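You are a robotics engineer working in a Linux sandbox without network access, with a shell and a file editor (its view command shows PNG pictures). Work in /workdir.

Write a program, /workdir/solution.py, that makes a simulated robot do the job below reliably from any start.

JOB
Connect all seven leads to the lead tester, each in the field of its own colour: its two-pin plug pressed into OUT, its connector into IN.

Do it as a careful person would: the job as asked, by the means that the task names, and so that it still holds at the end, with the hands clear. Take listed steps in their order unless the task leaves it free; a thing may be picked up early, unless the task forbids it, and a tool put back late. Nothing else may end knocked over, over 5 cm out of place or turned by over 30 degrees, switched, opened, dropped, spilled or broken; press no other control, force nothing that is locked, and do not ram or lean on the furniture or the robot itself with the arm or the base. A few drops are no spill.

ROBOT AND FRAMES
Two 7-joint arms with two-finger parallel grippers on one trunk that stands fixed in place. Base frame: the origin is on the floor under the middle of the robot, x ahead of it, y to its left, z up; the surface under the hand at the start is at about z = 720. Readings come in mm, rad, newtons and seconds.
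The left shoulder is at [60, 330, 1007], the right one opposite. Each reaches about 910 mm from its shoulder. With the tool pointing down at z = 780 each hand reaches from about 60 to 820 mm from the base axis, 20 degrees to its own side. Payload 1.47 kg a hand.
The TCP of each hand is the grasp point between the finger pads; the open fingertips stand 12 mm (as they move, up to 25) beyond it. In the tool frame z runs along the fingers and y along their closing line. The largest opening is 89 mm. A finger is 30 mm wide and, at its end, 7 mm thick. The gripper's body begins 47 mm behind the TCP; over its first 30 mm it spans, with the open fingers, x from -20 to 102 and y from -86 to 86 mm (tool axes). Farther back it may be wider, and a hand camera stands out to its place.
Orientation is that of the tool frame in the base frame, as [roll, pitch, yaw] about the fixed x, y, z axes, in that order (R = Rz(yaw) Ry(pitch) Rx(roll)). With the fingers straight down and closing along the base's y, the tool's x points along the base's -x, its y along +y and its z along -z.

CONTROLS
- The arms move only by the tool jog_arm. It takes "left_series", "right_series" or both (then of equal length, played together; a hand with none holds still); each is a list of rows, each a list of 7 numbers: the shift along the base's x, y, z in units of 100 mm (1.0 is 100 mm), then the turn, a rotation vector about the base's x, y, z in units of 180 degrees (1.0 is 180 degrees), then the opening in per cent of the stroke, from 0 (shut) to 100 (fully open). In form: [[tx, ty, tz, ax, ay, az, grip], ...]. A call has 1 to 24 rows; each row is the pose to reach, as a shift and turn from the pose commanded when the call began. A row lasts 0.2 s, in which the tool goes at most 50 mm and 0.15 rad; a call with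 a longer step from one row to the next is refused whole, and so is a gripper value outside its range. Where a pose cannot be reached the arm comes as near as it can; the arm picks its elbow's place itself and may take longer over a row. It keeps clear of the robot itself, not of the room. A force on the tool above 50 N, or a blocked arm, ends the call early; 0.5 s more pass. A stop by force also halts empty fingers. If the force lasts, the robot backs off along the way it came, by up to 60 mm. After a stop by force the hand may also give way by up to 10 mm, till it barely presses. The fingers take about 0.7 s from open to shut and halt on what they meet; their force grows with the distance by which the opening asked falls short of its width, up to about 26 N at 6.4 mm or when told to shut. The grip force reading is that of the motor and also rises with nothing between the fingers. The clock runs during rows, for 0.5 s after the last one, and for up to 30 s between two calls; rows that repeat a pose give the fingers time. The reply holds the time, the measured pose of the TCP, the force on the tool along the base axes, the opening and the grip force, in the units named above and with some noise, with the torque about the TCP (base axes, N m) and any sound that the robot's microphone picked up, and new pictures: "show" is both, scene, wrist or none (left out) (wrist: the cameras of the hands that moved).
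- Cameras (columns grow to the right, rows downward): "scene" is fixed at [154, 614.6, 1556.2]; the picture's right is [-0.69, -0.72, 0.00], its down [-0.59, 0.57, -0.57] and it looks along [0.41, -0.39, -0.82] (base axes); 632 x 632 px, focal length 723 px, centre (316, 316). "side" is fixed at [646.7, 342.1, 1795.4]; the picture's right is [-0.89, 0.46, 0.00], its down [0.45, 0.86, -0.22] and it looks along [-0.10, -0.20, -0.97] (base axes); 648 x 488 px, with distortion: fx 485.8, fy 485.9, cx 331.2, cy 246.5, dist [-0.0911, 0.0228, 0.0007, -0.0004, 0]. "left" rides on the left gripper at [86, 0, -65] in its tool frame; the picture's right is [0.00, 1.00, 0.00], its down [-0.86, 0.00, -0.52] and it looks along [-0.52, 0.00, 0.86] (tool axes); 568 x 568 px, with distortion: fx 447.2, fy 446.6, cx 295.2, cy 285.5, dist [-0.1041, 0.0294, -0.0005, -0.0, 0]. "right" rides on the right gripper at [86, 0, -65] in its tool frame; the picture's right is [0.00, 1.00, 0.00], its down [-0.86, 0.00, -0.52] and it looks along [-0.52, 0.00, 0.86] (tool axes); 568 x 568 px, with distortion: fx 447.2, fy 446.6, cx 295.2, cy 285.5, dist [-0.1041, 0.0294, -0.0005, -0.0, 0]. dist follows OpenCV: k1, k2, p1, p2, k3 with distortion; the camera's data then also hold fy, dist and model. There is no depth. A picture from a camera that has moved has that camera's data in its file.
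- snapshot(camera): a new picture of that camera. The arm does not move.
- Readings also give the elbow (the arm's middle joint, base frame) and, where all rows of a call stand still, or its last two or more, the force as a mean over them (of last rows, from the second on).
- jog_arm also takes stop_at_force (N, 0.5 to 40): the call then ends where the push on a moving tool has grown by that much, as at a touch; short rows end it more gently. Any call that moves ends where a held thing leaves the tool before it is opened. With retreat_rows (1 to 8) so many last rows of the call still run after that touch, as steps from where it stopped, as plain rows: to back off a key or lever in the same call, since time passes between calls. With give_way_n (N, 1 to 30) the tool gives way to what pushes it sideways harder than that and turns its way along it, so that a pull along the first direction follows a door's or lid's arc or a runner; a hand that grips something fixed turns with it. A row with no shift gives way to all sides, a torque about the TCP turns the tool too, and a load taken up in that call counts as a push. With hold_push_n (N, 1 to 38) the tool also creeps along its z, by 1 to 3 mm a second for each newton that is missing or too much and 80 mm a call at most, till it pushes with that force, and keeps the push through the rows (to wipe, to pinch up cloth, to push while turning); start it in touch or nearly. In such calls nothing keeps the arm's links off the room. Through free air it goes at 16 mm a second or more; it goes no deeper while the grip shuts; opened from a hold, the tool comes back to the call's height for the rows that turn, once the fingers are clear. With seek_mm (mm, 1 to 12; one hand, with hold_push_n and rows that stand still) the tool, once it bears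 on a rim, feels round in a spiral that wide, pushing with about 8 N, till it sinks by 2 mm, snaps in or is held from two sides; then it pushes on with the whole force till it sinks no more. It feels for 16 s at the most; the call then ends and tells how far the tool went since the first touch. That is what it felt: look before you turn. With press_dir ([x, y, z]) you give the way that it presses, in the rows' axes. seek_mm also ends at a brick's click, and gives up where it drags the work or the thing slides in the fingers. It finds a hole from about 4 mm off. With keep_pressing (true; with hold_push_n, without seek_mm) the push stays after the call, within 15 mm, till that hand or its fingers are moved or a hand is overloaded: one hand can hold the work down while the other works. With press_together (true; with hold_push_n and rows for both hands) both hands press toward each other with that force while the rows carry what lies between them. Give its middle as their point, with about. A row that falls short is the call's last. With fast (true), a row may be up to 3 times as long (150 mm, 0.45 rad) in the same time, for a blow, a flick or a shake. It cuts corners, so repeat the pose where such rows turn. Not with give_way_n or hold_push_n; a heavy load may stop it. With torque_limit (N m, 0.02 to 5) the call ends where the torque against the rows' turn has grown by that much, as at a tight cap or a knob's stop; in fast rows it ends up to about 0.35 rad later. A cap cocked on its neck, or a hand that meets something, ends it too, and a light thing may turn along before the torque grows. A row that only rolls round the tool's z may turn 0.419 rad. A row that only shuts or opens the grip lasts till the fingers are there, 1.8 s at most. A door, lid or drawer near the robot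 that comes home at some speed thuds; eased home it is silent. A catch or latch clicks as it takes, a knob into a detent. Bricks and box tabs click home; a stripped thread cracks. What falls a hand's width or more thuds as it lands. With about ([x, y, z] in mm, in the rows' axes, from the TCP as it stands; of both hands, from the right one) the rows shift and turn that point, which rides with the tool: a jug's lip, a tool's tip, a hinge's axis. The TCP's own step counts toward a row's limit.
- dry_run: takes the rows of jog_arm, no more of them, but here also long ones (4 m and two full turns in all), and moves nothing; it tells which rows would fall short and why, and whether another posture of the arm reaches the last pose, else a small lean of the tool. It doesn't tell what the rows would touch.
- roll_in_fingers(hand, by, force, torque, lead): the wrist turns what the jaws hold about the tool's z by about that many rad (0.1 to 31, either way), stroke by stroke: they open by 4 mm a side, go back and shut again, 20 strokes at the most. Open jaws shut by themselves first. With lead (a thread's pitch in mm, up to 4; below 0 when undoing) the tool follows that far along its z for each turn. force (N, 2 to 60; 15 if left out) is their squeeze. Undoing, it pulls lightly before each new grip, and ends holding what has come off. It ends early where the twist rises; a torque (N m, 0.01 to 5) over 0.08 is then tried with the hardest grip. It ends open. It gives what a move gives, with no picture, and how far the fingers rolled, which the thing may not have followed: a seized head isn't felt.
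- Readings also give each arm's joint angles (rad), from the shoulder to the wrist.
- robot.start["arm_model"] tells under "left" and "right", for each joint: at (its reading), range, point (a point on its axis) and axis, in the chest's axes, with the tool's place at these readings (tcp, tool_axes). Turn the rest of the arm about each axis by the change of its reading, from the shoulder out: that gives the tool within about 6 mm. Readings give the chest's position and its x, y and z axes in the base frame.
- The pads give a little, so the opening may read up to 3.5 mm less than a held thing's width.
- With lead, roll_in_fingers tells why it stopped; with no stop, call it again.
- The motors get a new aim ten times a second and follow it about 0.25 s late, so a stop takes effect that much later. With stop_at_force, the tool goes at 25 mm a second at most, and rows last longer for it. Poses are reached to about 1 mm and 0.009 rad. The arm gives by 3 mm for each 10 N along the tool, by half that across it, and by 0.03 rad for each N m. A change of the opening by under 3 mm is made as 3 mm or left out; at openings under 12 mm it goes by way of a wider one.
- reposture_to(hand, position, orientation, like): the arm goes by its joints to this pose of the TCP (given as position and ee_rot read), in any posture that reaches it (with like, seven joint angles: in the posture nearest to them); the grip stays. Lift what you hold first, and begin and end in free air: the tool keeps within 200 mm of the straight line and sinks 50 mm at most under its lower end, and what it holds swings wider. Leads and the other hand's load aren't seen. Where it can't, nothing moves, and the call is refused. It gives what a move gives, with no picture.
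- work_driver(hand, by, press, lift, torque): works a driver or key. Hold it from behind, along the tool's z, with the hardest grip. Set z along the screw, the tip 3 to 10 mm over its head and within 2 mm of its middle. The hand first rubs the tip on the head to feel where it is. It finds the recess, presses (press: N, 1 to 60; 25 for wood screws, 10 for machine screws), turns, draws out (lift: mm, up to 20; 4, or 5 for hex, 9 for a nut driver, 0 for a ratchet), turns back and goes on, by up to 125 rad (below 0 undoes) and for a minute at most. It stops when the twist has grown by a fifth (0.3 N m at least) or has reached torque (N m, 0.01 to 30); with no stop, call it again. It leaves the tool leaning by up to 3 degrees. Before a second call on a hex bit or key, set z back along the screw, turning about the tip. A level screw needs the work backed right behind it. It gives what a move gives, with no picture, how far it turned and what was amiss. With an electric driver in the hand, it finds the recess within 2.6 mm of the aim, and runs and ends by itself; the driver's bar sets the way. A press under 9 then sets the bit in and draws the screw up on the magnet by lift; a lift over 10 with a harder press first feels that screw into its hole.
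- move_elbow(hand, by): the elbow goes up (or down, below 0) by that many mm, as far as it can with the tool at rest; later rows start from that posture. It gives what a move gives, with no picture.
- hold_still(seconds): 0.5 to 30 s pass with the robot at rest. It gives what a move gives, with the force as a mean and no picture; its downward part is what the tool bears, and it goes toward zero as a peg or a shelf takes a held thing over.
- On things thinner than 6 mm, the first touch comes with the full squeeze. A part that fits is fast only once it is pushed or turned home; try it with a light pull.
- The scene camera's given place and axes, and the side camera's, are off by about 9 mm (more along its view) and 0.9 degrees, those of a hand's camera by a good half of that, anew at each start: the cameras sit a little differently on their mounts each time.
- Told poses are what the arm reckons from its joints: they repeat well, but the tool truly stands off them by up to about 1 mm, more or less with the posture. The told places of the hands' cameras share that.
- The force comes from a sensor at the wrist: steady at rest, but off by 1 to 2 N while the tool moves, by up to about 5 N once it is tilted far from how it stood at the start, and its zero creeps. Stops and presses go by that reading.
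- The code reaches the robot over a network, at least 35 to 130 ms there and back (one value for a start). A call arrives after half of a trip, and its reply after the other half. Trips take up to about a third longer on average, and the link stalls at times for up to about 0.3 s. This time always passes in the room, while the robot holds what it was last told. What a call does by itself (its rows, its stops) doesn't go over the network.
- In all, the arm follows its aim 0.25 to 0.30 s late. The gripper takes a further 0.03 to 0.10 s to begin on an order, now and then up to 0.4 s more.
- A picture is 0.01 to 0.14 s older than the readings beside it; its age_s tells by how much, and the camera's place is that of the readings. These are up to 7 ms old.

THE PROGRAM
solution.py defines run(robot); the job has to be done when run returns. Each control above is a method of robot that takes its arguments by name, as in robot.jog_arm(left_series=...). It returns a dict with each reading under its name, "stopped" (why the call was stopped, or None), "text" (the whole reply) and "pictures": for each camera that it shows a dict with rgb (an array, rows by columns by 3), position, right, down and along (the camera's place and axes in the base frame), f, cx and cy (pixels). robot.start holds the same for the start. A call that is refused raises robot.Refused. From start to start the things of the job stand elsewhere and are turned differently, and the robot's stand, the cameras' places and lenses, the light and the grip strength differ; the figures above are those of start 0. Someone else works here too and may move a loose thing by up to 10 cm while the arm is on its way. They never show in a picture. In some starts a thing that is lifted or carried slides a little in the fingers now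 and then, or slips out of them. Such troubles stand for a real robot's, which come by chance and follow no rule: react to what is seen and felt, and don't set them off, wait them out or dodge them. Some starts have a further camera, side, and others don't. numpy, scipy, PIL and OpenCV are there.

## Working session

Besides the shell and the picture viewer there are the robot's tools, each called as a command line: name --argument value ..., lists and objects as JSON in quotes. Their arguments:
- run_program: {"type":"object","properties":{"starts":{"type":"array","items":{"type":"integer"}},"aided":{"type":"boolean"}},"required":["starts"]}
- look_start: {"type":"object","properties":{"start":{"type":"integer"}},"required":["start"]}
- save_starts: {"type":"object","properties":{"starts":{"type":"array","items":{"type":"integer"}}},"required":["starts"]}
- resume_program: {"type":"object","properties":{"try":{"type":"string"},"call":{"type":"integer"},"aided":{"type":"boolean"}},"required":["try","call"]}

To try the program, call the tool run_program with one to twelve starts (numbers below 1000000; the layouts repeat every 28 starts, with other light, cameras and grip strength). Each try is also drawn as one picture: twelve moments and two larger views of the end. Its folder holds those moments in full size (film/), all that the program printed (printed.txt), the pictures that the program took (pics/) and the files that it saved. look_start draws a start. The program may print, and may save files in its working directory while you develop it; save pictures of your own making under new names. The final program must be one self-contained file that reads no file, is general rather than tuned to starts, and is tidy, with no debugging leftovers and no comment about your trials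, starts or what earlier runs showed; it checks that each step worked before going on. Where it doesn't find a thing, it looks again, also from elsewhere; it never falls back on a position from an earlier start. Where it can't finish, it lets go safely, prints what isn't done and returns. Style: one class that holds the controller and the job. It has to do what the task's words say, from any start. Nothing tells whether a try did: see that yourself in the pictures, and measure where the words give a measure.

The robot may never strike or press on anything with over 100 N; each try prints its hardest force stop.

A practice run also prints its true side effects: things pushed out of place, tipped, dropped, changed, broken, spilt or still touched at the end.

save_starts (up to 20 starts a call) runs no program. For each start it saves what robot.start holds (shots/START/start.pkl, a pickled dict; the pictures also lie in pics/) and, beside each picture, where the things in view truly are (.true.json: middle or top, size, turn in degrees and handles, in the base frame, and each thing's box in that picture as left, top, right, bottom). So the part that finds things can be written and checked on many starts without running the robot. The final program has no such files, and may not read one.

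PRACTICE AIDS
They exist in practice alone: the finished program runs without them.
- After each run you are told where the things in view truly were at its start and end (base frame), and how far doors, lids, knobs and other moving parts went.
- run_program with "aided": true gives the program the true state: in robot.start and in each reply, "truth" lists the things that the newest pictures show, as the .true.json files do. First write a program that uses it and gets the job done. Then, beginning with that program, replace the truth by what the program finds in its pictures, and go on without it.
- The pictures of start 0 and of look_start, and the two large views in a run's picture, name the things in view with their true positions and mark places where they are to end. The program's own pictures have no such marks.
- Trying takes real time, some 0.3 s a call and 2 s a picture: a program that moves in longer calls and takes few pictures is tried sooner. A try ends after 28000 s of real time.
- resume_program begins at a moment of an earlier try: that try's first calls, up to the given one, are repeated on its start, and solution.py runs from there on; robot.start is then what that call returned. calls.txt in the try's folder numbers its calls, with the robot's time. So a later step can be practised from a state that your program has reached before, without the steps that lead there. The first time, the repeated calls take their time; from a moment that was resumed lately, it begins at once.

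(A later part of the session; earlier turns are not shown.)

```bash
cd /workdir; ls; ls runs | tail -30; wc -l src/*.py; cat dev/f37.py; cat dev/mk.sh
```

```text
dev
pics
runs
shots
solution.py
src
src_onehand
src_v024
src_v025
src_v027
src_v028
src_v030
src_v032b
src_v033
src_v034
src_v035
start0
view
034_start120
034_start121
034_start122
034_start123
034_start124
034_start128
036_start311
036_start312
036_start313
036_start314
036_start321
036_start322
036_start323
036_start324
036_start325
036_start329
036_start330
036_start333
037_start0
037_start1
037_start105
037_start11
037_start133
037_start21
037_start314
037_start329
037_start4
037_start49
037_start77
037_start8
   146 src/a_geom.py
    68 src/a_hand.py
   160 src/b_tester.py
   193 src/c_arm.py
    54 src/d_parts.py
   270 src/e_see.py
    59 src/f_room.py
   106 src/g_grips.py
   963 src/h_job.py
  2019 total
import signal
class Cap(Exception): pass
_con=LeadJob.connect
def connect(s,colour):
    todo=s.free_ends(colour); _con(s,colour)
    if todo: scene(s)
LeadJob.connect=connect
_adv=LeadJob.advance
FORCE=set()
def advance(s,colour):
    if s.robot.n>520: raise Cap()
    if colour in FORCE and s.free_ends(colour)==[(colour,'connector')] and s.held:
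        FORCE.discard(colour); log('FORCED')
        for h in s.held.values(): h['seating']=False
    return _adv(s,colour)
LeadJob.advance=advance
def _alarm(*a): raise TimeoutError('watchdog')
def run(robot):
    try: signal.signal(signal.SIGALRM,_alarm); signal.alarm(1100)
    except Exception as e: log('no alarm',e)
    j=LeadJob(Spy(robot))
    try:
        j.take_stock(); p=j.tester[:2,3]; yaw=np.degrees(yaw_of(j.tester)); log('tester',p,yaw)
        if np.linalg.norm(p-(650,93))<8 and yaw<-10: cs=['red','black']
        elif np.linalg.norm(p-(599,118))<8 and abs(yaw+2)<2: cs=['grey','brown','black']
        else: cs=['green','blue','red']; FORCE.update(cs)
        for c in cs: j.connect(c)
    except Cap: scene(j); log('CAP')
    except Exception: log(traceback.format_exc())
    signal.alarm(0)
    keep(j); log('END',j.undone())
cat src/[a-m]*.py dev/xdev.py $1 > solution.py
```

```bash
cd /workdir; cat src/h_job.py
```

```text
# ---------------------------------------------------------------- the job
# One hand lifts a lead by an end and the other takes the end that hangs down. The plug goes in, then the connector.
# The fields are done from right to left, and each cord's slack is left on the side that is done.

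TIME_LIMIT = 4500.0


class Setback(Exception):
    """A step didn't work."""


class LeadJob:
    def __init__(self, robot):
        self.robot, self.now = robot, robot.start
        self.chains = {hand: arm_chain(robot.start, hand) for hand in HANDS}
        self.openings = {hand: OPEN for hand in HANDS}
        self.mounts = {hand: np.eye(4) for hand in HANDS}
        self.whites = {}
        self.tester, self.tester_known = None, False
        self.room = walls(560)
        self.loose = {}
        self.guesses = {}
        self.recent = {}
        self.held = {}
        self.failed_picks = []
        self.failed_catches = []
        self.laid = []
        self.seated = set()

    # ------------------------------------------------------------ controls

    def tool(self, hand):
        return pose(self.now[hand + '_position'], Rotation.from_euler('xyz', self.now[hand + '_ee_rot']).as_matrix())

    def joints(self, hand):
        return np.array(self.now[hand + '_joint angles'])

    def gap(self, hand):
        return self.now[hand + '_finger_gap']

    def drive(self, hands, stages, step=45.0, swing=0.14, rest=0, **options):
        """Takes tools along straight lines through stages of targets; returns why they were stopped, or None."""
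        path = joint_steps([self.tool(hand) for hand in hands], stages, step, swing)
        path += path[-1:] * rest
        for first in range(0, len(path), 22):
            series = {}
            for hand, goals in zip(hands, zip(*path[first:first + 22])):
                start = self.tool(hand)
                series[hand + '_series'] = np.array([[*(goal - start)[:3, 3] / 100, *turn_vector(goal @ inverse(start)) / np.pi,
                                                      100 * self.openings[hand] / OPEN] for goal in goals]).tolist()
            self.now = self.robot.jog_arm(**series, **options)
            if self.now['stopped']:
                return self.now['stopped']
        return None

    def move(self, hand, *targets, opening=None, **options):
        if opening is not None:
            self.openings[hand] = opening
        return self.drive([hand], [[target] for target in targets or [self.tool(hand)]], **options)

    def go(self, hand, *targets, **options):
        stopped = self.move(hand, *targets, **options)
        if stopped:
            raise Setback(stopped)

    def reposture(self, hand, goal, joints):
        try:
            self.now = self.robot.reposture_to(hand=hand, position=goal[:3, 3].tolist(), like=joints.tolist(),
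                                               orientation=Rotation.from_matrix(goal[:3, :3]).as_euler('xyz').tolist())
        except self.robot.Refused:
            return False
        return not self.now['stopped']

    def picture(self, hand):
        return self.robot.snapshot(camera=hand)['pictures'][hand]

    def look(self, hand):
        view = make_view(self.picture(hand), hand, self.tool(hand), self.gap(hand), self.mounts[hand])
        return classify(view, self.tester, self.whites[hand]) if self.whites else view

    # ------------------------------------------------------------ getting about

    def parked(self, hand):
        return arm_at(self.chains[hand], PARKED)[0]

    def solids(self, hand, without=None, joints=None):
        """Blocks round all that this hand may not touch. Unless its joints are given, an empty other arm is parked."""
        blocks = list(self.room)
        if hand:
            mate = other(hand)
            if joints is None:
                joints = self.joints(mate) if mate in self.held else PARKED
            blocks += arm_blocks(self.chains[mate], joints, 28 if mate in self.held else OPEN)
        if self.tester is not None:
            blocks.append(block(self.tester, TESTER_NEAR - 3, TESTER_FAR + 3, -TESTER_END - 3, TESTER_END + 3, -TESTER_HEIGHT, 0))
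        blocks += [part_block(end[1], part) for end, part in self.loose.items() if end != without]
        return blocks + [part_block(end[1], upright(self.tester, *end, SEATED[end[1]])) for end in self.seated if end != without]

    def surroundings(self, hand):
        blocks = self.solids(hand, joints=self.joints(other(hand)))
        return eased(blocks, arm_balls(self.chains[hand], self.joints(hand), self.gap(hand)))

    def cords(self):
        """Blocks round the room that cords may take up."""
        blocks = [block(np.eye(4), 180, 1500, -1500, 1500, 0, TABLE + 70)]
        for colour in {colour for colour, _ in self.seated}:
            blocks.append(block(self.tester @ pose(socket_place(colour, 'plug')), -110, 70, -90, 70, 0, 150))
        for hand in self.held:
            blocks.append(block(self.tool(hand), -80, -10, -60, 60, 0, 350))
        return blocks

    def ways(self, hand, goal, legs):
        """Ways of the empty hand to a pose from which the legs can be run.

        Each is (targets, posture): the posture, if any, is taken by the joints at the second target."""
        chain, gap, solids = self.chains[hand], self.openings[hand], self.solids(hand)
        near, wide = packed(solids), packed(solids + self.cords())
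        up, over = raised(chain, self.tool(hand), gap), raised(chain, goal, gap)
        for way in ([([goal], gap, wide)], [([up], gap, near), ([over], gap, wide), ([goal], gap, near)]):
            joints = rehearse(chain, self.joints(hand), way)
            if joints is not None and abs(joints[2]) < 0.7 and rehearse(chain, joints, legs) is not None:
                yield [targets[0] for targets, _, _ in way], None
        for swivel in SWIVELS:
            posture = posture_near(chain, swivel, over)
            if posture is not None and rehearse(chain, posture, [([over, goal], gap, near)] + legs) is not None:
                yield [up, over, goal], posture

    def visit(self, hand, goal, legs=()):
        """Brings the empty hand to a pose from which the legs can be run; False where there is no way."""
        for targets, posture in self.ways(hand, goal, list(legs)):
            self.park(other(hand))
            if posture is not None:
                self.rise(hand)
                if not self.reposture(hand, targets[1], posture):
                    self.park(hand)
                    if not self.reposture(hand, targets[1], posture):
                        continue
            self.go(hand, *(targets if posture is None else [goal]))
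            return True
        return False

    def glide(self, hand, postures):
        """Takes an arm by its joints through postures that lie close together."""
        for posture in postures:
            if not self.reposture(hand, arm_at(self.chains[hand], posture)[0], posture):
                raise Setback('the arm cannot change its posture')

    def run_any(self, hand, routes, step=45.0, swing=0.14, beyond=(), **options):
        """Runs the first of some routes that the arm can follow without touching anything; False if there is none.

        The arm must be able to go on through the poses beyond. If need be, it takes another posture on the first leg."""
        chain, gap, solids, routes = self.chains[hand], self.gap(hand), self.surroundings(hand), list(routes)
        for seed, route in itertools.product([None] + SWIVELS + LEANING, routes):
            found = passage(chain, self.joints(hand), seed, [(steps(route[0], [*route, *beyond], step, swing), gap, solids)])
            if found:
                self.glide(hand, found[0])
                self.go(hand, *route, step=step, swing=swing, **options)
                return True
        return False

    def run_together(self, stages):
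        """Moves both hands through stages, each a target for each hand, if the arms can."""
        stages = [[stage[hand] for hand in HANDS] for stage in stages]
        if not rehearse_together([self.chains[hand] for hand in HANDS], [self.joints(hand) for hand in HANDS],
                                 stages, self.solids(None)):
            return False
        stopped = self.drive(HANDS, stages, *GENTLE, stop_at_force=12)
        if stopped:
            raise Setback(stopped)
        return True

    def rise(self, hand):
        up = raised(self.chains[hand], self.tool(hand), self.openings[hand])
        if distance(up, self.tool(hand))[0] > 8:
            self.go(hand, up)

    def straighten(self, hand):
        """Raises the elbow over the line from the shoulder to the wrist; the tool keeps its pose."""
        legs = [([self.tool(hand)], self.gap(hand), self.surroundings(hand))]
        found = passage(self.chains[hand], self.joints(hand), SWIVELS[0], legs)
        if found and len(found[0]) > 1:
            self.glide(hand, found[0])

    def is_out(self, hand):
        return distance(self.parked(hand), self.tool(hand))[0] > 15

    def park(self, hand):
        if self.is_out(hand) and hand not in self.held:
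            self.rise(hand)
            if not self.reposture(hand, self.parked(hand), PARKED):
                self.go(hand, self.parked(hand))

    def handy(self, place):
        """The hand to look at a place with: the one that is out already, if it is not too far."""
        return min(HANDS, key=lambda hand: np.linalg.norm(place - self.chains[hand]['points'][0]) - 150 * self.is_out(hand))

    def view_of(self, hand, place, direction, reach):
        """A view of a place along a direction, or None where the hand can't take one."""
        heading = yaw_of(self.tool(hand))
        for change in np.radians((0, 35, -35, 70, -70, 110, -110, 180)):
            goal = looking_at(place, unit(np.array(direction, float)), reach, heading + change)
            if any(posture is None for _, posture in itertools.islice(self.ways(hand, goal, []), 1)):
                self.visit(hand, goal)
                return self.look(hand)
        goal = looking_at(place, unit(np.array(direction, float)), reach, np.pi + SIDE[hand] * 0.7)
        return self.look(hand) if self.visit(hand, goal) else None

    # ------------------------------------------------------------ taking stock

    def survey(self):
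        views = []
        for hand in HANDS:
            for x, y, lean in ((380, 300, 0), (520, 290, -0.17), (520, 60, -0.17), (370, 60, 0)):
                place = (x, SIDE[hand] * y + (40 if y < 100 else 0), 1060)
                if self.visit(hand, pose(place, facing(np.pi + SIDE[hand] * 0.44, lean))):
                    views.append(self.look(hand))
        return views

    def take_stock(self):
        views = self.survey()
        self.tester, match = find_tester(views)
        if match < 0.3:
            raise Setback('the tester is not in sight')
        close = []
        for hand in HANDS[::-1]:
            place = apply(self.tester, (-28, SIDE[hand] * 70, 0))
            for heading, lean, reach in ((10, 0, 260), (10, -35, 200), (60, 25, 200), (100, 50, 190)):
                axes = facing(np.pi + SIDE[hand] * np.radians(heading), np.radians(lean))
                if self.visit(hand, pose(place - axes @ (CAMERA + reach * np.array([-0.34, 0, 0.94])), axes)):
                    close.append(self.look(hand))
        for reach in (14.0, 5.0):
            tracks = [(view, track_tester(view, self.tester, reach)) for view in views + close]
            self.tester, self.mounts = calibrate([(view, *track[1:]) for view, track in tracks if track], self.tester)
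            for view in views + close:
                mounted(view, self.mounts[view['hand']])
        self.whites = {hand: np.median([white for view in views + close if view['hand'] == hand
                                        for white in panel_white(view, self.tester)], axis=0) for hand in HANDS}
        views = [classify(view, self.tester, self.whites[view['hand']]) for view in views]
        for colour in FIELDS:
            self.find_lead(views, colour)
        left, things = map_table(views, self.tester, self.loose.values())
        self.room = walls(left) + things
        self.tester_known = True

    def find_lead(self, views, colour):
        """Notes where the ends of a lead lie flat on the table."""
        plane = grid(240, 980, -520, 680, 4).reshape(-1, 3) + Z * (TABLE + 8)
        known = []
        for end in self.free_ends(colour):
            sights = [sight(view, colour, known) for view in views]
            fits = [fit_part(sights, end[1], place, 'lying') for place in lumps(sights, plane, 4)]
            best = max(fits, key=lambda fit: fit['likeness'], default=None)
            self.loose.pop(end, None)
            if best and best['likeness'] > 0.3:
                self.loose[end], self.guesses[colour] = best['pose'], best['pose'][:3, 3]
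                known.append((end[1], best['pose']))

    # ------------------------------------------------------------ finding a lead

    def free_ends(self, colour):
        return [(colour, kind) for kind in PIECES if (colour, kind) not in self.seated]

    def held_part(self, hand):
        return self.tool(hand) @ inverse(self.held[hand]['grip'])

    def sights(self, views, colour, known=(), hanging=False):
        """What views show of a lead's plastic, less the ends that are known, seated or held."""
        alike = [colour, *(() if hanging else KIN[colour])]
        known = [*known, *((end[1], upright(self.tester, *end, SEATED[end[1]])) for end in self.seated if end[0] in alike),
                 *((hold['end'][1], self.held_part(hand)) for hand, hold in self.held.items())]
        absent = [name for name in FIELDS if hanging or not self.free_ends(name)]
        return [sight(view, colour, known, absent, hanging) for view in views if view]

    def look_closely(self, colour, place):
        """Looks from two sides for a lead's ends at a place, and notes those that are there; they are no fixed things."""
        hand = self.handy(place)
        views = [self.view_of(hand, place, self.tester[:3, :3] @ (0.25, side * 0.45, -1), 280)
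                 for side in (SIDE[hand], -SIDE[hand])]
        known, ends = [], self.free_ends(colour)
        while ends:
            fits = best_fits(self.sights(views, colour, known), [kind for _, kind in ends], box_points(90, 90, -40, 40, 4) + place, 3)
            if not fits or fits[0]['likeness'] < 0.35:
                break
            end = colour, fits[0]['kind']
            self.loose[end], self.recent[end] = fits[0]['pose'], views
            self.room = [solid for solid in self.room if distance(solid[0], self.loose[end])[0] > 45]
            known.append((end[1], fits[0]['pose']))
            ends.remove(end)

    def locate(self, colour):
        """Looks for a lead's free ends: where it was last, then all over the table."""
        guess, axes = np.append(self.guesses.get(colour, apply(self.tester, -180 * X))[:2], TABLE), self.tester[:3, :3]
< truncated lines 295-687 >
...hold, face) in itertools.product(((-0.2, 0.2), (0,)), choices):
            place = self.hanging_place(holder, height)
            if abs(angle) > 5 or (abs(angle) < 0.25 and np.linalg.norm(place - part[:3, 3]) < 25):
                continue
            route = orbit(self.tool(holder), part[:3, 3], angle, place - part[:3, 3])
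            joints = rehearse(self.chains[holder], self.joints(holder), [(route, 28, clear)])
            joints = joints if joints is None else posture_near(self.chains[holder], SWIVELS[0], route[-1])
            faces = [pose(place, turn(Z * (angle + error)) @ face[:3, :3]) for error in errors]
            if (joints is not None and abs(joints[6]) < 2.75
                    and all(self.catching(hand, hold, face, joints) is not None for face in faces)):
                if not self.run_any(holder, [route], step=12, swing=0.1):
                    self.park(hand)
                    self.go(holder, *route, step=12, swing=0.1)
                return place
        raise Setback('its hanging end cannot be got at')

    def close_in(self, hold, part, sights):
        """Looks once more at a hanging end from close by, and grips it. Where it sits askew, the hand turns round it."""
        hand, (colour, kind) = hold['hand'], hold['end']
        self.go(hand, part @ hold['grip'] @ pose(-130 * Z))
        part = polished(sights + self.sights([self.look(hand)], colour, hanging=True), kind, part)
        self.go(hand, part @ hold['grip'] @ pose(-60 * Z), opening=hold['width'] + 30)
        self.go(hand, part @ hold['grip'], step=20)
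        for skew in (16, -16):
            if not 1.5 < self.shut(hold) < 8:
                break
            self.go(hand, opening=hold['width'] + 14)
            self.run_any(hand, [[rolled(part, skew) @ hold['grip']]], swing=0.06, rest=5)
        self.grip(hold)

    def offer(self, hand):
        """Lifts a held lead till its other end hangs at the hanging place."""
        for detour in ([], [[self.above(hand, shifted(self.tool(hand), 40 * Z))]]):
            self.run_any(hand, detour, *GENTLE)
            if self.run_any(hand, self.offering_routes(self.held[hand], self.tool(hand)), step=30):
                return
        raise Setback('the hand cannot lift it')

    def catch(self, hand):
        """Takes the end that hangs from the other hand."""
        holder = other(hand)
        end, place = mate_of(self.held[holder]['end']), self.hanging_place(holder)
        if distance(self.tool(holder), self.offering(self.held[holder]))[0] > 30:
            self.park(hand)
            self.offer(holder)
        try:
            for _ in range(4):
                self.straighten(holder)
                part, sights = self.see_hanging(hand, end, place)
                for hold, face in self.approaches(hand, end, part):
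                    postures = self.catching(hand, hold, face)
                    if postures is not None:
                        self.glide(hand, postures)
                        return self.close_in(hold, face, sights)
                place = self.present(hand, end, part)
            raise Setback('its hanging end cannot be got at')
        except Setback:
            self.failed_catches.append(end)
            raise

    # ------------------------------------------------------------ seating the ends

    def holder(self, kind):
        return next(hand for hand, hold in self.held.items() if hold['end'][1] == kind)

    def over_socket(self, hand, x, y, z):
        """The tool pose that holds an end upright, its tip at a place (tester's axes) from its socket."""
        hold = self.held[hand]
        return shifted(upright(self.tester, *hold['end'], TIP[hold['end'][1]]) @ hold['grip'], self.tester[:3, :3] @ (x, y, z))

    def tip_height(self, hand):
        return (self.tool(hand) - self.over_socket(hand, 0, 0, 0))[2, 3]

    def above(self, hand, tool):
        """A pose over another, with the fingers down, from which the arm can take any posture."""
        return in_reach(self.chains[hand], pose(tool[:3, 3] + (-10, 0, 60), facing(INWARD[hand])))

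    def come_abreast(self):
        """Brings both hands side by side in front of the tester, their cameras toward the robot.

        The upper hand turns first, while the cord runs down from it and cannot wind round its fingers.
        If the cord goes taut all the same, the lower hand lets go."""
        lower, upper = sorted(HANDS, key=lambda hand: self.tool(hand)[2, 3])
        top, bottom = self.tool(upper), self.tool(lower)
        if (top - bottom)[2, 3] > 150:
            places = [bottom[:3, 3] + (x, SIDE[upper] * y, z) for x, y, z in ((45, 150, 210), (90, 150, 200), (45, 190, 180))]
            turns = both_ways(yaw_of(top), INWARD[upper])
            routes = [[tool] + orbit(tool, place, angle, 0 * Z) for place in places
                      for tool in [pose(place, top[:3, :3])] for angle in turns]
            try:
                turned = self.run_any(upper, routes, 25, stop_at_force=18)
            except Setback:
                self.failed_catches.append(self.held[lower]['end'])
                self.withdraw(lower)
                raise
            if turned and not self.run_any(lower, [[self.abreast(lower, bottom)]], 25):
                self.go(lower, self.abreast(lower, bottom), step=8, swing=0.05, stop_at_force=12)
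        for hand in HANDS:
            self.straighten(hand)
        if not self.run_together([{hand: pose(self.in_front(SIDE[hand] * 110, 210), facing(INWARD[hand])) for hand in HANDS}]):
            raise Setback('the hands are in each other\'s way')

    def gather(self):
        """Brings the plug before its field, and the connector to where it waits; at each new try that is closer by."""
        hand, waiting = self.holder('plug'), self.holder('connector')
        end, span = self.held[hand]['end'], self.held[hand].get('span', 1.0)
        self.held[hand]['span'] = 0.78 * span
        self.come_abreast()
        front, low, over, near, home = (self.over_socket(hand, *place) for place in
                                        ((-70, 0, 60), (-70, 0, 7), (0, 0, 45), (0, 0, 7), (0, 0, -15)))
        for (x, y), (change, lean) in itertools.product(WAITING_PLACES[end[0] != FIELDS[0]:], ((0, 0), (0.6, 0), (0, -0.35))):
            wait = pose(apply(self.tester, socket_place(*end) + span * np.array([x, SIDE[waiting] * y, 160])),
                        facing(INWARD[waiting] + SIDE[waiting] * change, lean))
            if (self.run_together([{hand: self.above(hand, front), waiting: wait}])
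                    and self.run_any(hand, [[front, low, near], [over, near]], *GENTLE, beyond=[home], stop_at_force=12)):
                return
        raise Setback('the hands cannot bring it to its field')

    def carry(self, hand, *places, **options):
        """Takes the tip of a held end through places by its socket; a hand with the other end goes along."""
        shifts = [(self.over_socket(hand, *place) - self.tool(hand))[:3, 3] for place in places]
        self.drive(list(self.held), [[shifted(self.tool(one), by) for one in self.held] for by in shifts], 15, **options)

    def line_up(self, hand):
        """Looks at the tester from over a socket; if it has been moved, the held end goes after it."""
        before, self.tester = self.tester, followed([self.look(hand)], self.tester)
        if not is_near(before, self.tester, 6, 0.04):
            self.move(hand, shifted(self.tool(hand), 55 * Z), step=15)
            self.carry(hand, (0, 0, 60), stop_at_force=10)
            self.go(hand, self.over_socket(hand, 0, 0, 60), self.over_socket(hand, 0, 0, 7), step=15, stop_at_force=10)

    def plough(self, hand, furrow):
        """Feels on the panel how far the held end stands out, then pushes cords off the socket along places (x, y)."""
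        hold = self.held[hand]
        own = socket_place(*hold['end'])[1]
        room = min(y - own - 36 for y in [own + 108, TESTER_END + 24, *(socket_place(*end)[1] for end in self.seated)] if y > own)
        self.carry(hand, (0, 0, 45), (-16, room, 45), (-16, room, 8), stop_at_force=10)
        self.move(hand, self.over_socket(hand, -16, room, -12), step=2, stop_at_force=2)
        hold['grip'] = pose(-X * min(self.tip_height(hand), 4)) @ hold['grip']
        for x, y in ((-16, room), *furrow):
            self.carry(hand, (x, min(y, room), 2), stop_at_force=6)

    def shift_grip(self, hand):
        """Takes a half seated end anew, squarely over its socket and so high that the fingers stay off the panel."""
        hold, height = self.held[hand], self.tip_height(hand)
        seated = upright(self.tester, *hold['end'], SEATED[hold['end'][1]]) @ hold['grip']
        rise = np.clip(self.tester[2, 3] + 6 - lowest(hand_at(seated, hold['width'])), 0, 10)
        self.go(hand, opening=hold['width'] + 8)
        self.go(hand, shifted(self.over_socket(hand, 0, 0, height + rise), 3 * unit(seated[:3, 2] * (1, 1, 0))), step=4)
        self.grip(dict(hold, grip=inverse(upright(self.tester, *hold['end'], TIP[hold['end'][1]] + height)) @ self.tool(hand)))

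    def has_snapped(self):
        return 'heard: snap' in self.now['text']

    def press_in(self, hand):
        """Seats the held end that stands over its socket, and lets go of it."""
        for force, reach, furrow, regrip in TRIES:
            self.line_up(hand)
            if furrow:
                self.plough(hand, furrow)
            self.go(hand, self.over_socket(hand, 0, 0, reach + 1), step=20)
            self.move(hand, rest=1, hold_push_n=force, press_dir=[0, 0, -1], seek_mm=reach)
            if not self.has_snapped() and regrip and self.tip_height(hand) < -9:
                self.shift_grip(hand)
                self.move(hand, shifted(self.tool(hand), -32 * Z), step=1.5, stop_at_force=35)
            if self.has_snapped():
                self.seated.add(self.held[hand]['end'])
                return self.withdraw(hand)
            self.go(hand, shifted(self.tool(hand), 24 * Z), step=8)
        self.go(hand, self.over_socket(hand, -40, 0, 70))
        self.held[hand]['seating'] = False
        raise Setback('it does not go in')

    def seat_plug(self):
        hand = self.holder('plug')
        self.gather()
        self.press_in(hand)
        self.park(hand)

    def seat_connector(self):
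        hand = self.holder('connector')
        side = np.clip((self.tool(hand) - self.over_socket(hand, 0, 0, 0))[:3, 3] @ self.tester[:3, 1], -50, 50)
        ways = [((-20, side, 65), (-30, 0, 7), (0, 0, 7)), ((0, side / 2, 65), (0, 0, 7)), ((0, 0, 65), (0, 0, 7))]
        routes = [[self.over_socket(hand, *place) for place in way] for way in ways]
        for detour in ([], [[self.above(hand, routes[0][0])]]):
            self.run_any(hand, detour, *GENTLE)
            if self.run_any(hand, routes, *GENTLE, beyond=[self.over_socket(hand, 0, 0, -12)]):
                return self.press_in(hand)
        self.held[hand]['seating'] = False

    # ------------------------------------------------------------ the whole job

    def take_up(self, colour):
        plan = self.plan(colour)
        if not plan or not (self.may_keep(plan) or all(end in self.loose for end in self.free_ends(colour))):
            self.locate(colour)
            plan = self.plan(colour)
        ends = self.free_ends(colour)
        if plan:
            self.take(plan)
        elif len(ends) == 1:
            self.pull_out(mate_of(ends[0]))
        else:
            raise Setback('the hands cannot get at it' if any(end in self.loose for end in ends) else 'it is not in sight')

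    def advance(self, colour):
        """Does the next step for a lead."""
        self.note_slips()
        unfit = [hand for hand, hold in self.held.items() if not hold['seating']]
        if not self.held:
            self.take_up(colour)
        elif len(self.free_ends(colour)) == 1:
            self.put_down(*unfit) if unfit else self.seat_connector()
        elif len(self.held) == 1:
            (hand, hold), = self.held.items()
            self.catch(other(hand)) if self.may_keep(hold) else self.put_down(hand)
        else:
            unfit = [hand for hand in unfit if self.air_holds(hand, self.held[hand]['end'])[0]['seating']]
            self.put_down(unfit[0]) if unfit else self.seat_plug()

    def note_slips(self):
        """Forgets what has slipped from the fingers, and draws the empty hands back."""
        for hand in HANDS:
            if hand in self.held and self.gap(hand) < max(self.held[hand]['width'] - 5, 0.7):
                self.guesses[self.held.pop(hand)['end'][0]] = self.tool(hand)[:3, 3]
            if hand not in self.held and self.openings[hand] < OPEN:
                self.withdraw(hand)

    def let_go(self):
        """Puts down what the hands hold."""
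        self.note_slips()
        for hand in sorted(self.held, key=lambda hand: self.tool(hand)[2, 3]):
            if not self.attempt(self.put_down, hand) and hand in self.held:
                self.set_down(hand)

    def attempt(self, step, *arguments):
        """Runs a step; False, with the reason printed, where it meets a setback."""
        try:
            step(*arguments)
        except (Setback, self.robot.Refused) as setback:
            print(*arguments, 'setback:', setback)
            return False
        return True

    def connect(self, colour):
        """Works at a lead till it is connected. After two setbacks in a row it starts afresh, after six it gives up."""
        outcomes = []
        while self.free_ends(colour) and outcomes.count(False) < 6 and len(outcomes) < 30 and self.now['time_s'] < TIME_LIMIT:
            outcomes.append(self.attempt(self.advance, colour) if self.tester_known else self.attempt(self.take_stock))
            if outcomes[-2:] == [False, False]:
                self.attempt(self.let_go)
        any(self.attempt(self.let_go) for _ in range(3))

    def inspect(self):
        """Looks over the tester; ends whose socket shows empty no longer count as seated."""
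        for hand in HANDS:
            for x in (0.35, 0.0):
                view = self.view_of(hand, apply(self.tester, (-28, SIDE[hand] * 70, 0)), self.tester[:3, :3] @ (x, 0, -1), 340)
                for index in see_openings(view, self.tester, 2.5)[0] if view else ():
                    self.seated.discard((FIELDS[index // 3], 'connector' if index % 3 == 2 else 'plug'))

    def undone(self):
        return [end for colour in FIELDS for end in self.free_ends(colour)]

    def run(self):
        for _ in range(3):
            for colour in FIELDS:
                self.connect(colour)
            if self.tester_known and self.attempt(self.inspect) and not self.undone():
                break
        for hand in HANDS:
            self.attempt(self.park, hand)
        print('Not done: ' + ', '.join(map(' '.join, self.undone())) if self.undone() else 'All seven leads are connected.')


def run(robot):
    LeadJob(robot).run()
```

```bash
cd /workdir; sed -n 292,500p src/h_job.py
```

```text
    def locate(self, colour):
        """Looks for a lead's free ends: where it was last, then all over the table."""
        guess, axes = np.append(self.guesses.get(colour, apply(self.tester, -180 * X))[:2], TABLE), self.tester[:3, :3]
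        hand, ends = self.handy(guess), self.free_ends(colour)
        self.loose = {end: part for end, part in self.loose.items() if end not in ends}
        for everywhere in (False, True):
            if everywhere:
                views, room = self.survey(), box_points(370, 600, 8, 120, 7) + (610, 80, TABLE)
            else:
                views = [self.view_of(hand, guess + axes @ (0, side * 70, 0), axes @ (0.2, -side * 0.1, -1), 400)
                         for side in (-SIDE[hand], SIDE[hand])]
                room = box_points(260, 320, 8, 90, 6) + guess
            visited = []
            for fit in best_fits(self.sights(views, colour), [kind for _, kind in ends], room, 8):
                place, enough = fit['pose'][:3, 3], all if fit['likeness'] > 0.15 else any
                if enough(end in self.loose for end in ends) or len(visited) == 3:
                    break
                if all(np.linalg.norm(place - seen) > 60 for seen in visited):
                    self.look_closely(colour, place)
                    visited.append(place)
            if any(end in self.loose for end in ends):
                return

    # ------------------------------------------------------------ planning how to take an end up

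    def can_seat(self, hand, end, grip):
        return stretch(self.chains[hand], upright(self.tester, *end, SEATED[end[1]]) @ grip) < 638

    def air_holds(self, hand, end):
        """The holds from which a hand can seat an end that it takes where that stands or hangs; the best first."""
        kind = end[1]
        grips = [slanted_grip(np.radians(slant), FINGER_FRONT[kind], -LYING[kind] - 6, WIDTH[kind]) for slant in AIR_SLANTS[kind]]
        return [{'hand': hand, 'end': end, 'grip': grip, 'width': WIDTH[kind], 'seating': self.can_seat(hand, end, grip)}
                for grip in [grip for grip in grips if self.can_seat(hand, end, grip)] or grips]

    def role_cost(self, hand, end):
        """How ill it suits that this hand has this end, and the other hand the other end."""
        plug_hand = hand if end[1] == 'plug' else other(hand)
        return (40 * (not self.air_holds(plug_hand, (end[0], 'plug'))[0]['seating'])
                + 20 * (not self.air_holds(other(plug_hand), (end[0], 'connector'))[0]['seating'])
                + 14 * (plug_hand == 'right' and end[0] != FIELDS[-1]))

    def laying_cost(self, end):
        """How ill it suits to lay a lead out by this end and take it anew; the more often, the worse."""
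        return self.role_cost(self.best_hand(end), end) + 9 + 4 * sum(colour == end[0] for colour, _ in self.laid)

    def keeping_cost(self, hold):
        return self.role_cost(hold['hand'], hold['end']) + 20 * (not hold['seating'])

    def may_keep(self, hold):
        """Is it better to go on from this hold than to lay the lead out?"""
        return mate_of(hold['end']) in self.seated or self.keeping_cost(hold) <= min(self.laying_cost(hold['end']), 54)

    def best_hand(self, end):
        return min(HANDS, key=lambda hand: self.role_cost(hand, end))

    def picks(self, end, manner):
        """Ways to take a loose end in one of the MANNERS, the best first."""
        kind, part, solids, found = end[1], self.loose[end], packed(self.solids(None, end)), []
        rolls, skews, bite = MANNERS[manner]
        grips = {'seating': SEATING_GRIPS[kind], 'edgewise': EDGEWISE_GRIPS}.get(manner, LIFTING_GRIPS)
        seating = grips is not LIFTING_GRIPS
        for (rank, (slant, round_part, spin)), roll, skew, face in itertools.product(enumerate(grips), rolls, skews, (0, 180)):
            width, half = (2 * LYING[kind], WIDTH[kind] / 2) if round_part else (WIDTH[kind], LYING[kind])
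            width, front = (CORD_WIDTH, -31) if manner == 'cord' else (width, FINGER_FRONT[kind] + max(20 - abs(slant), 0) / 4)
            askew = rolled(spun(rolled(part, face + round_part), skew), roll)
            opening = width + max(14, 0.75 * abs(skew), 0.45 * abs(roll))
            for depth in np.arange(-half - 3, half - max(bite, 4 + width / 2 * np.sin(np.radians(abs(roll)))), 1.0):
                grip = spun(slanted_grip(np.radians(slant), front, depth, width), spin)
                pick, grip = askew @ grip, rolled(np.eye(4), round_part) @ grip
                hands = [hand for hand in HANDS if stretch(self.chains[hand], pick) < 642
                         and (not seating or self.can_seat(hand, end, grip))]
                if pick[2, 2] > -0.45 or not hands:
                    break
                if room_for_fingers(pick, (width, opening), solids) > 0.9:
                    cost = 0.4 * rank + abs(roll) / 6 + abs(skew) / 6 + (depth + half) / 2 + 5 * (manner == 'cord')
                    cost += 8 * sum(is_near(pick, failed, 15, 0.5) for failed in self.failed_picks)
                    found += [{'hand': hand, 'end': end, 'pick': pick, 'width': width, 'opening': opening, 'grip': grip,
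                               'seating': seating, 'cost': cost + stretch(self.chains[hand], pick) / 300}
                              for hand in hands]
                    break
        return sorted(found, key=lambda plan: plan['cost'])

    def in_front(self, y, height):
        """The place at some y and height in the free strip between the robot and the tester."""
        along = apply(inverse(self.tester), (450, y, 0))[1]
        return np.array([np.clip(apply(self.tester, (-185, along, 0))[0], 340, 430), y, TABLE + height])

    def hanging_place(self, holder, height=130):
        return self.in_front(SIDE[holder] * 60, height)

    def abreast(self, hand, caught):
        """Where a hand goes first with an end that it has caught at a pose."""
        return pose(caught[:3, 3] + (0, SIDE[hand] * 70, 70), facing(INWARD[hand]))

    def hanging_routes(self, hand, start, last):
        """Routes that lift a lead by one end till it hangs free, and bring it round the seated leads to a last pose."""
        x, y, _ = apply(inverse(self.tester), start[:3, 3])
        places, taken = [start[:3, 3]], [socket_place(*end)[1] for end in self.seated]
        if taken and x > -150:
            beside = min(min(y, min(taken) - 150), max(y, max(taken) + 110), key=lambda beside: abs(beside - y))
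            places = apply(self.tester, [(x, beside, 0), (-170, beside, 0)])
        places = [in_reach(self.chains[hand], pose(np.append(place[:2], HANGING), DOWN))[:3, 3] for place in [*places, last[:3, 3]]]
        return [[shifted(start, 50 * Z)] + turning_route(places, yaw_of(start), change) + [last]
                for change in both_ways(yaw_of(start), yaw_of(last))]

    def offering(self, hold):
        """The tool pose at which the other end of a held lead hangs at the hanging place."""
        hand = hold['hand']
        return pose(self.hanging_place(hand) + (55, 0, 310), facing(INWARD[hand] * is_backward(hold['grip'])))

    def offering_routes(self, hold, start):
        return self.hanging_routes(hold['hand'], start, self.offering(hold))

    def free_rows(self, rows, offsets):
        """Some values of y in front of the tester, sorted by how free the table is at offsets from them."""
        taken = [apply(part, -back * X) for part in self.loose.values() for back in (0, 60, 120, 170)] + [1000 * X]
        return sorted(rows, key=lambda y: -min(90, *(
            np.linalg.norm(taken - self.in_front(y + offset, 0), axis=1).min() for offset in offsets)))

    def laying_poses(self, hold, places, side):
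        """Tool poses that hold an end just over some places on the table, its tip turned from one side."""
        grip = hold['grip']
        for level, place, away in itertools.product((1, 0), places, (1.57, 2.2, 3.0)):
            backward = is_backward(grip)
            axes = facing(yaw_of(self.tester) - side * away + np.pi * backward, level * np.arcsin(grip[0, 2]) * (1 - 2 * backward))
            yield pose(place + Z * (overhang(axes, hold) + 22), axes)

    def laying_routes(self, hold, start):
        """Routes that bring a held end just over the table, turned so that it is easily taken again."""
        hand, end = hold['hand'], hold['end']
        if mate_of(end) in self.seated:
            side = SIDE[min(HANDS, key=lambda hand: (not self.air_holds(hand, end)[0]['seating'], hand == 'left'))]
            places = apply(self.tester, socket_place(*end) + [(-x, y, -TESTER_HEIGHT) for x in (130, 180, 90) for y in (0, -50, 50)])
            places = places[places[:, 0] > 320]
        else:
            side = SIDE[self.best_hand(end)]
            rows = self.free_rows((20, 80, -40, 140, -100), side * np.array([-30, 60, 150, 240]))[:3]
            places = [self.in_front(y, 0) for y in rows]
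            for down in self.laying_poses(hold, places, side):
                last = in_reach(self.chains[hand], pose(self.in_front(down[1, 3] + side * 230, 420), facing(yaw_of(down))))
                half = shifted(between(last, down, 0.6), 70 * Z)
                yield from (route + [half, down] for route in self.hanging_routes(hand, start, last))
        for down in self.laying_poses(hold, places, side):
            yield [shifted(start, Z * max(TABLE + 130 - start[2, 3], 0)), shifted(down, 90 * Z), down]

    def completed(self, plan, routes):
        """The plan with one of the routes to follow the pick, if the arm can run it."""
        hand, width, over = plan['hand'], plan['width'], way_in(plan['pick'], 70)
        solids = packed(self.solids(hand, plan['end']))
        approach = ([plan['pick']], plan['opening'], solids)
        for route in routes if any(self.ways(hand, over, [approach])) else ():
            legs = [approach, (route, width, solids)]
            if any(self.ways(hand, over, legs)):
                return dict(plan, route=route, legs=legs)
        return None

    def snags(self, plan):
        """Is the arm too short to bring the lead round the seated ones, in whose loops it may catch?"""
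        places = even_points(np.array([tool[:3, 3] for tool in self.offering_routes(plan, plan['pick'])[0]]), 20)
        x, y, _ = apply(inverse(self.tester), places).T
        return any(((np.abs(x) < 50) & (np.abs(y - socket_place(*end)[1]) < 70)).any() for end in self.seated)

    def plan_lifting(self, colour):
        """A plan that offers a lead to the other hand, or else lays it out where that can be done; or None.

        A cord keeps a kink by the end that it has hung from, so that end is the one to take again."""
        def cost(plan):
            kink = mate_of(plan['end']) in self.laid and plan['end'] not in self.laid
            return (plan['cost'] + min(self.keeping_cost(plan), self.laying_cost(plan['end'])) + 12 * kink
                    + 16 * self.snags(plan) + 10 * self.failed_catches.count(mate_of(plan['end'])))

        plans = [plan for end in self.free_ends(colour) if end in self.loose
                 for manner in ('seating', 'body', 'corners', 'cord') for plan in self.picks(end, manner)[:40]]
        for plan in sorted(plans, key=cost):
            routes = self.offering_routes if self.may_keep(plan) else self.laying_routes
            whole = self.completed(plan, itertools.islice(routes(plan, plan['pick']), 12))
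            if whole:
                return whole
        return None

    def seating_routes(self, plan, home):
        """Routes that take a connector from its pick to before its socket; with the camera behind, it turns fingers down."""
        pick, lifted = plan['pick'], shifted(plan['pick'], 70 * Z)
        overs = [shifted(home, self.tester[:3, :3] @ (-60, y, 124)) for y in (-150, -70, 0)]
        if not is_backward(plan['grip']):
            return [[lifted, over] for over in overs]
        places = [np.append(pick[:2, 3], overs[-1][2, 3]), overs[-1][:3, 3]]
        return [[lifted, *turning_route(places, yaw_of(pick), change), overs[-1]]
                for change in both_ways(yaw_of(pick), yaw_of(home))]

    def plan_seating(self, end):
        """A plan that takes a loose connector to its socket, where its plug is seated; or None."""
        if end not in self.loose or end[1] != 'connector':
            return None
        for plan in sorted(self.picks(end, 'seating') + self.picks(end, 'edgewise'), key=lambda plan: plan['cost']):
            home = upright(self.tester, *end, SEATED[end[1]]) @ plan['grip']
            if plan['cost'] < 12.5 and room_for_fingers(home, [plan['width']], packed(self.solids(plan['hand'], end))) > 0:
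                whole = self.completed(plan, self.seating_routes(plan, home))
                if whole:
                    return whole
        return None

    def plan(self, colour):
        ends = self.free_ends(colour)
        return self.plan_lifting(colour) if len(ends) == 2 else self.plan_seating(ends[0])

    # ------------------------------------------------------------ taking up and putting down
```

```bash
cd /workdir; sed -n 500,692p src/h_job.py
```

```text
    def aim(self, plan):
        """Looks at an end once more from over it; returns the pose for gripping it."""
        hand, end = plan['hand'], plan['end']
        self.visit(hand, way_in(plan['pick'], 70), plan['legs'])
        before = self.loose.pop(end)
        self.guesses[end[0]] = before[:3, 3]
        earlier, view = self.recent.pop(end, []), self.look(hand)
        sights = self.sights([view] + earlier, end[0])
        fit = fit_anyhow(sights, end[1], before[:3, 3]) if earlier else fit_part(sights, end[1], before[:3, 3], 'lying')
        part = min(fit['pose'], rolled(fit['pose'], 180), key=lambda part: distance(part, before)[1])
        least = 0.1 if is_near(part, before, 4, 0.12) else 0.35
        if min(fit['likeness'], likeness(sights_of(sights[:1], part[:3, 3]), end[1], part) + 0.15) < least:
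            part = before
            if likeness([adapted(s, end[1], part) for s in sights_of(sights[:1], part[:3, 3])], end[1], part) < 0.6:
                self.loose.pop(mate_of(end), None)
                self.failed_picks.append(plan['pick'])
                raise Setback('it is not where it was')
        pick = part @ inverse(before) @ plan['pick']
        pick = shifted(pick, Z * max(TABLE + 1 - lowest(hand_at(pick, plan['width'])), 0))
        room = room_for_fingers(pick, (plan['width'], plan['opening']), packed(self.solids(None)))
        if not is_near(part, before, 8, 0.35) or room < -0.5:
            if earlier:
                self.loose[end], self.recent[end] = part, [view] + earlier[-2:]
            else:
                self.loose.pop(mate_of(end), None)
                self.look_closely(end[0], part[:3, 3])
            raise Setback('it does not lie as it seemed to')
        return pick

    def shut(self, hold):
        """Shuts the fingers; returns by how much they stay wider than the end that they should hold."""
        self.go(hold['hand'], opening=0)
        return self.gap(hold['hand']) - hold['width']

    def grip(self, hold):
        error = self.shut(hold)
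        if not -2 < error < 8:
            raise Setback('the fingers have not got it')
        self.held[hold['hand']] = dict(hold, seating=hold['seating'] and error < 1.5)

    def take(self, plan):
        """Takes a loose end and carries it along the plan's route."""
        hand, pick = plan['hand'], self.aim(plan)
        self.loose.pop(mate_of(plan['end']), None)
        self.failed_picks.append(pick)
        self.go(hand, way_in(pick, 25), opening=plan['opening'], step=15)
        self.go(hand, pick, stop_at_force=8)
        self.grip(plan)
        self.failed_picks.pop()
        if self.may_keep(plan):
            self.go(hand, *plan['route'], step=30)
        else:
            self.lay_out(hand, plan['route'])

    def lay_out(self, hand, route):
        """Lays a lead down along a route, once it has stopped swinging and so cannot land beyond the table's edge."""
        self.go(hand, *route[:-2], step=30)
        self.now = self.robot.hold_still(seconds=15)
        self.go(hand, *route[-2:], step=22)
        self.set_down(hand)

    def pull_out(self, end):
        """Takes a seated end out again, to start its lead afresh."""
        for hand in sorted(HANDS, key=lambda hand: self.role_cost(hand, end)):
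            hold = self.air_holds(hand, end)[0]
            home = upright(self.tester, *end, SEATED[end[1]]) @ hold['grip']
            way = [home @ pose(-back * Z) for back in (110, 15)]
            if hold['seating'] and self.visit(hand, self.above(hand, way[0])):
                self.go(hand, opening=hold['width'] + 12)
                if self.run_any(hand, [way], *GENTLE, stop_at_force=12):
                    self.go(hand, home, stop_at_force=12)
                    self.grip(hold)
                    self.seated.discard(end)
                    self.loose.pop(mate_of(end), None)
                    return self.go(hand, shifted(home, 50 * Z), step=5)
                self.go(hand, opening=OPEN)
        raise Setback('the hands cannot get at it')

    def withdraw(self, hand):
        """Opens the fingers a little, draws them off what they held, and lifts the hand clear."""
        self.held.pop(hand, None)
        self.move(hand, opening=min(self.gap(hand) + 9, OPEN))
        self.move(hand, self.tool(hand) @ pose(-55 * Z), step=20)
        tool = self.tool(hand)
        aside = (-40, SIDE[hand] * 70 * (other(hand) in self.held), max(TABLE + 260 - tool[2, 3], 0))
        self.run_any(hand, [[pose(tool[:3, 3] + aside, facing(heading))] for heading in (yaw_of(tool), INWARD[hand])])
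        self.move(hand, opening=OPEN)

    def set_down(self, hand):
        """Lowers a held end till it touches and lets go of it. Where that frees the lead, looks how it lies."""
        self.move(hand, shifted(self.tool(hand), -30 * Z), step=10, stop_at_force=3)
        end, place = self.held[hand]['end'], self.held_part(hand)[:3, 3]
        self.guesses[end[0]] = place
        self.withdraw(hand)
        if not self.held:
            self.laid.append(end)
            self.look_closely(end[0], place)

    def put_down(self, hand):
        """Lays a held end on the table in front of the tester. A hand with the other end goes down beside it."""
        hold, mate, side = self.held[hand], other(hand), SIDE[hand]
        if mate in self.held:
            self.come_abreast()
            axes = facing(INWARD[hand])
            height = overhang(axes, hold) + 12
            if not any(self.run_together([{hand: pose(self.in_front(y, height) - 20 * X, axes),
                                           mate: pose(self.in_front(y - side * 190, 190), facing(INWARD[mate]))}])
                       for y in self.free_rows(side * np.array([110, 60, 160, 10]), (-40, 0, 40))):
                raise Setback('the hands cannot lay it down')
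        else:
            self.park(mate)
            self.run_any(hand, self.laying_routes(hold, self.tool(hand)), step=30, stop_at_force=15)
        self.set_down(hand)

    # ------------------------------------------------------------ taking an end that hangs

    def wait_till_still(self, hand):
        """Waits until nothing swings in the picture of a hand's camera."""
        for _ in range(12):
            pictures = [self.picture(hand)['rgb']]
            for seconds in (0.5, 0.7):
                self.now = self.robot.hold_still(seconds=seconds)
                pictures.append(self.picture(hand)['rgb'])
                if differ(pictures[0], pictures[-1]):
                    break
            else:
                return
            self.now = self.robot.hold_still(seconds=6)

    def views_of_hanging(self, hand, place):
        """Views of what hangs at a place, once it is still: two by this hand, and one by the hand that it hangs from."""
        views = []
        for directions in HANGING_VIEWS:
            if any(self.visit(hand, looking_at(place, unit(np.array([x, -SIDE[hand] * y, -1])), 310, np.pi + SIDE[hand] * 0.4))
                   for x, y in directions):
                if not views:
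                    self.wait_till_still(other(hand))
                views.append(self.look(hand))
        return views and views + [self.look(other(hand))]

    def see_hanging(self, hand, end, place):
        """The pose of the end that hangs from the other hand near a place, and the sights that show it."""
        holder = other(hand)
        for shift in (0 * X, (-30, -SIDE[holder] * 50, -10), (0, SIDE[holder] * 100, 0)):
            self.run_any(holder, [[shifted(self.tool(holder), shift)]] if any(shift) else [], step=12)
            views = self.views_of_hanging(hand, place)
            if views:
                self.tester, sights = followed(views, self.tester), self.sights(views, end[0], hanging=True)
                for fit in best_fits(sights, [end[1]], box_points(110, 130, -90, 100, 5) + place, 2, 'hanging'):
                    if fit['likeness'] > 0.2 and fit['pose'][2, 3] > TABLE + 35:
                        return polished(sights, end[1], fit['pose']), sights
        raise Setback('its hanging end is not in sight')

    def approaches(self, hand, end, part):
        """Holds of a hanging end that keep the hand off its cord, each with the end's pose for the face to take it by.

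        After a miss the hand comes in less steeply."""
        found, steepest = [], 0.92 if self.failed_catches.count(end) % 2 else 1.15
        for (rank, hold), face in itertools.product(enumerate(self.air_holds(hand, end)), (part, rolled(part, 180))):
            tool = face @ hold['grip']
            dip = np.arcsin(-tool[2, 2])
            if 0 < dip < min(steepest, 2.23 - np.arcsin(hold['grip'][0, 2])) and tool[2, 0] < 0.2:
                found.append((rank + 10 * max(0.6 - dip, 0), hold, face))
        return [choice[1:] for choice in sorted(found, key=lambda choice: choice[0])]

    def catching(self, hand, hold, face, foreseen=None):
        """The postures by which a hand gets before a hanging end, if it can take it so and carry it off; else None."""
        chain, solids = self.chains[hand], self.solids(hand, joints=foreseen)
        wide, near = (solids + [block(pose(apply(face, -45 * X)), -half, half, -half, half, 0, 260)] for half in (30, 4))
        way = [face @ hold['grip'] @ pose(-back * Z) for back in (130, 60, 0)]
        legs = [(way[:1], OPEN, eased(wide, arm_balls(chain, self.joints(hand), OPEN))), (way, hold['width'] + 30, packed(near))]
        back = [([self.abreast(hand, way[-1])], hold['width'], packed(self.solids(None)))]
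        for seed in [None] + SWIVELS + LEANING if -1.2 < SIDE[hand] * bearing(way[0]) < 0.3 else ():
            found = passage(chain, self.joints(hand), seed, legs)
            if found and any(passage(chain, found[1], seed, back) for seed in (None, SWIVELS[0])):
                return found[0]
        return None

    def present(self, hand, end, part):
        """Moves the holding hand so that this hand can take the hanging end; returns where that will hang."""
        holder, choices = other(hand), []
        for (rank, (hold, face)), height, aside in itertools.product(enumerate(self.approaches(hand, end, part)), (130, 180), (0.2, 0.5, 0.85)):
            for angle in both_ways(bearing(face @ hold['grip']), -SIDE[hand] * aside):
                choices.append((abs(angle) + 0.4 * rank + height / 100 + 3 * aside, angle, height, hold, face))
        clear = packed(self.solids(None))
        choices.sort(key=lambda choice: choice[0])
        for errors, (_, angle, height, hold, face) in itertools.product(((-0.2, 0.2), (0,)), choices):
            place = self.hanging_place(holder, height)
            if abs(angle) > 5 or (abs(angle) < 0.25 and np.linalg.norm(place - part[:3, 3]) < 25):
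                continue
            route = orbit(self.tool(holder), part[:3, 3], angle, place - part[:3, 3])
            joints = rehearse(self.chains[holder], self.joints(holder), [(route, 28, clear)])
```

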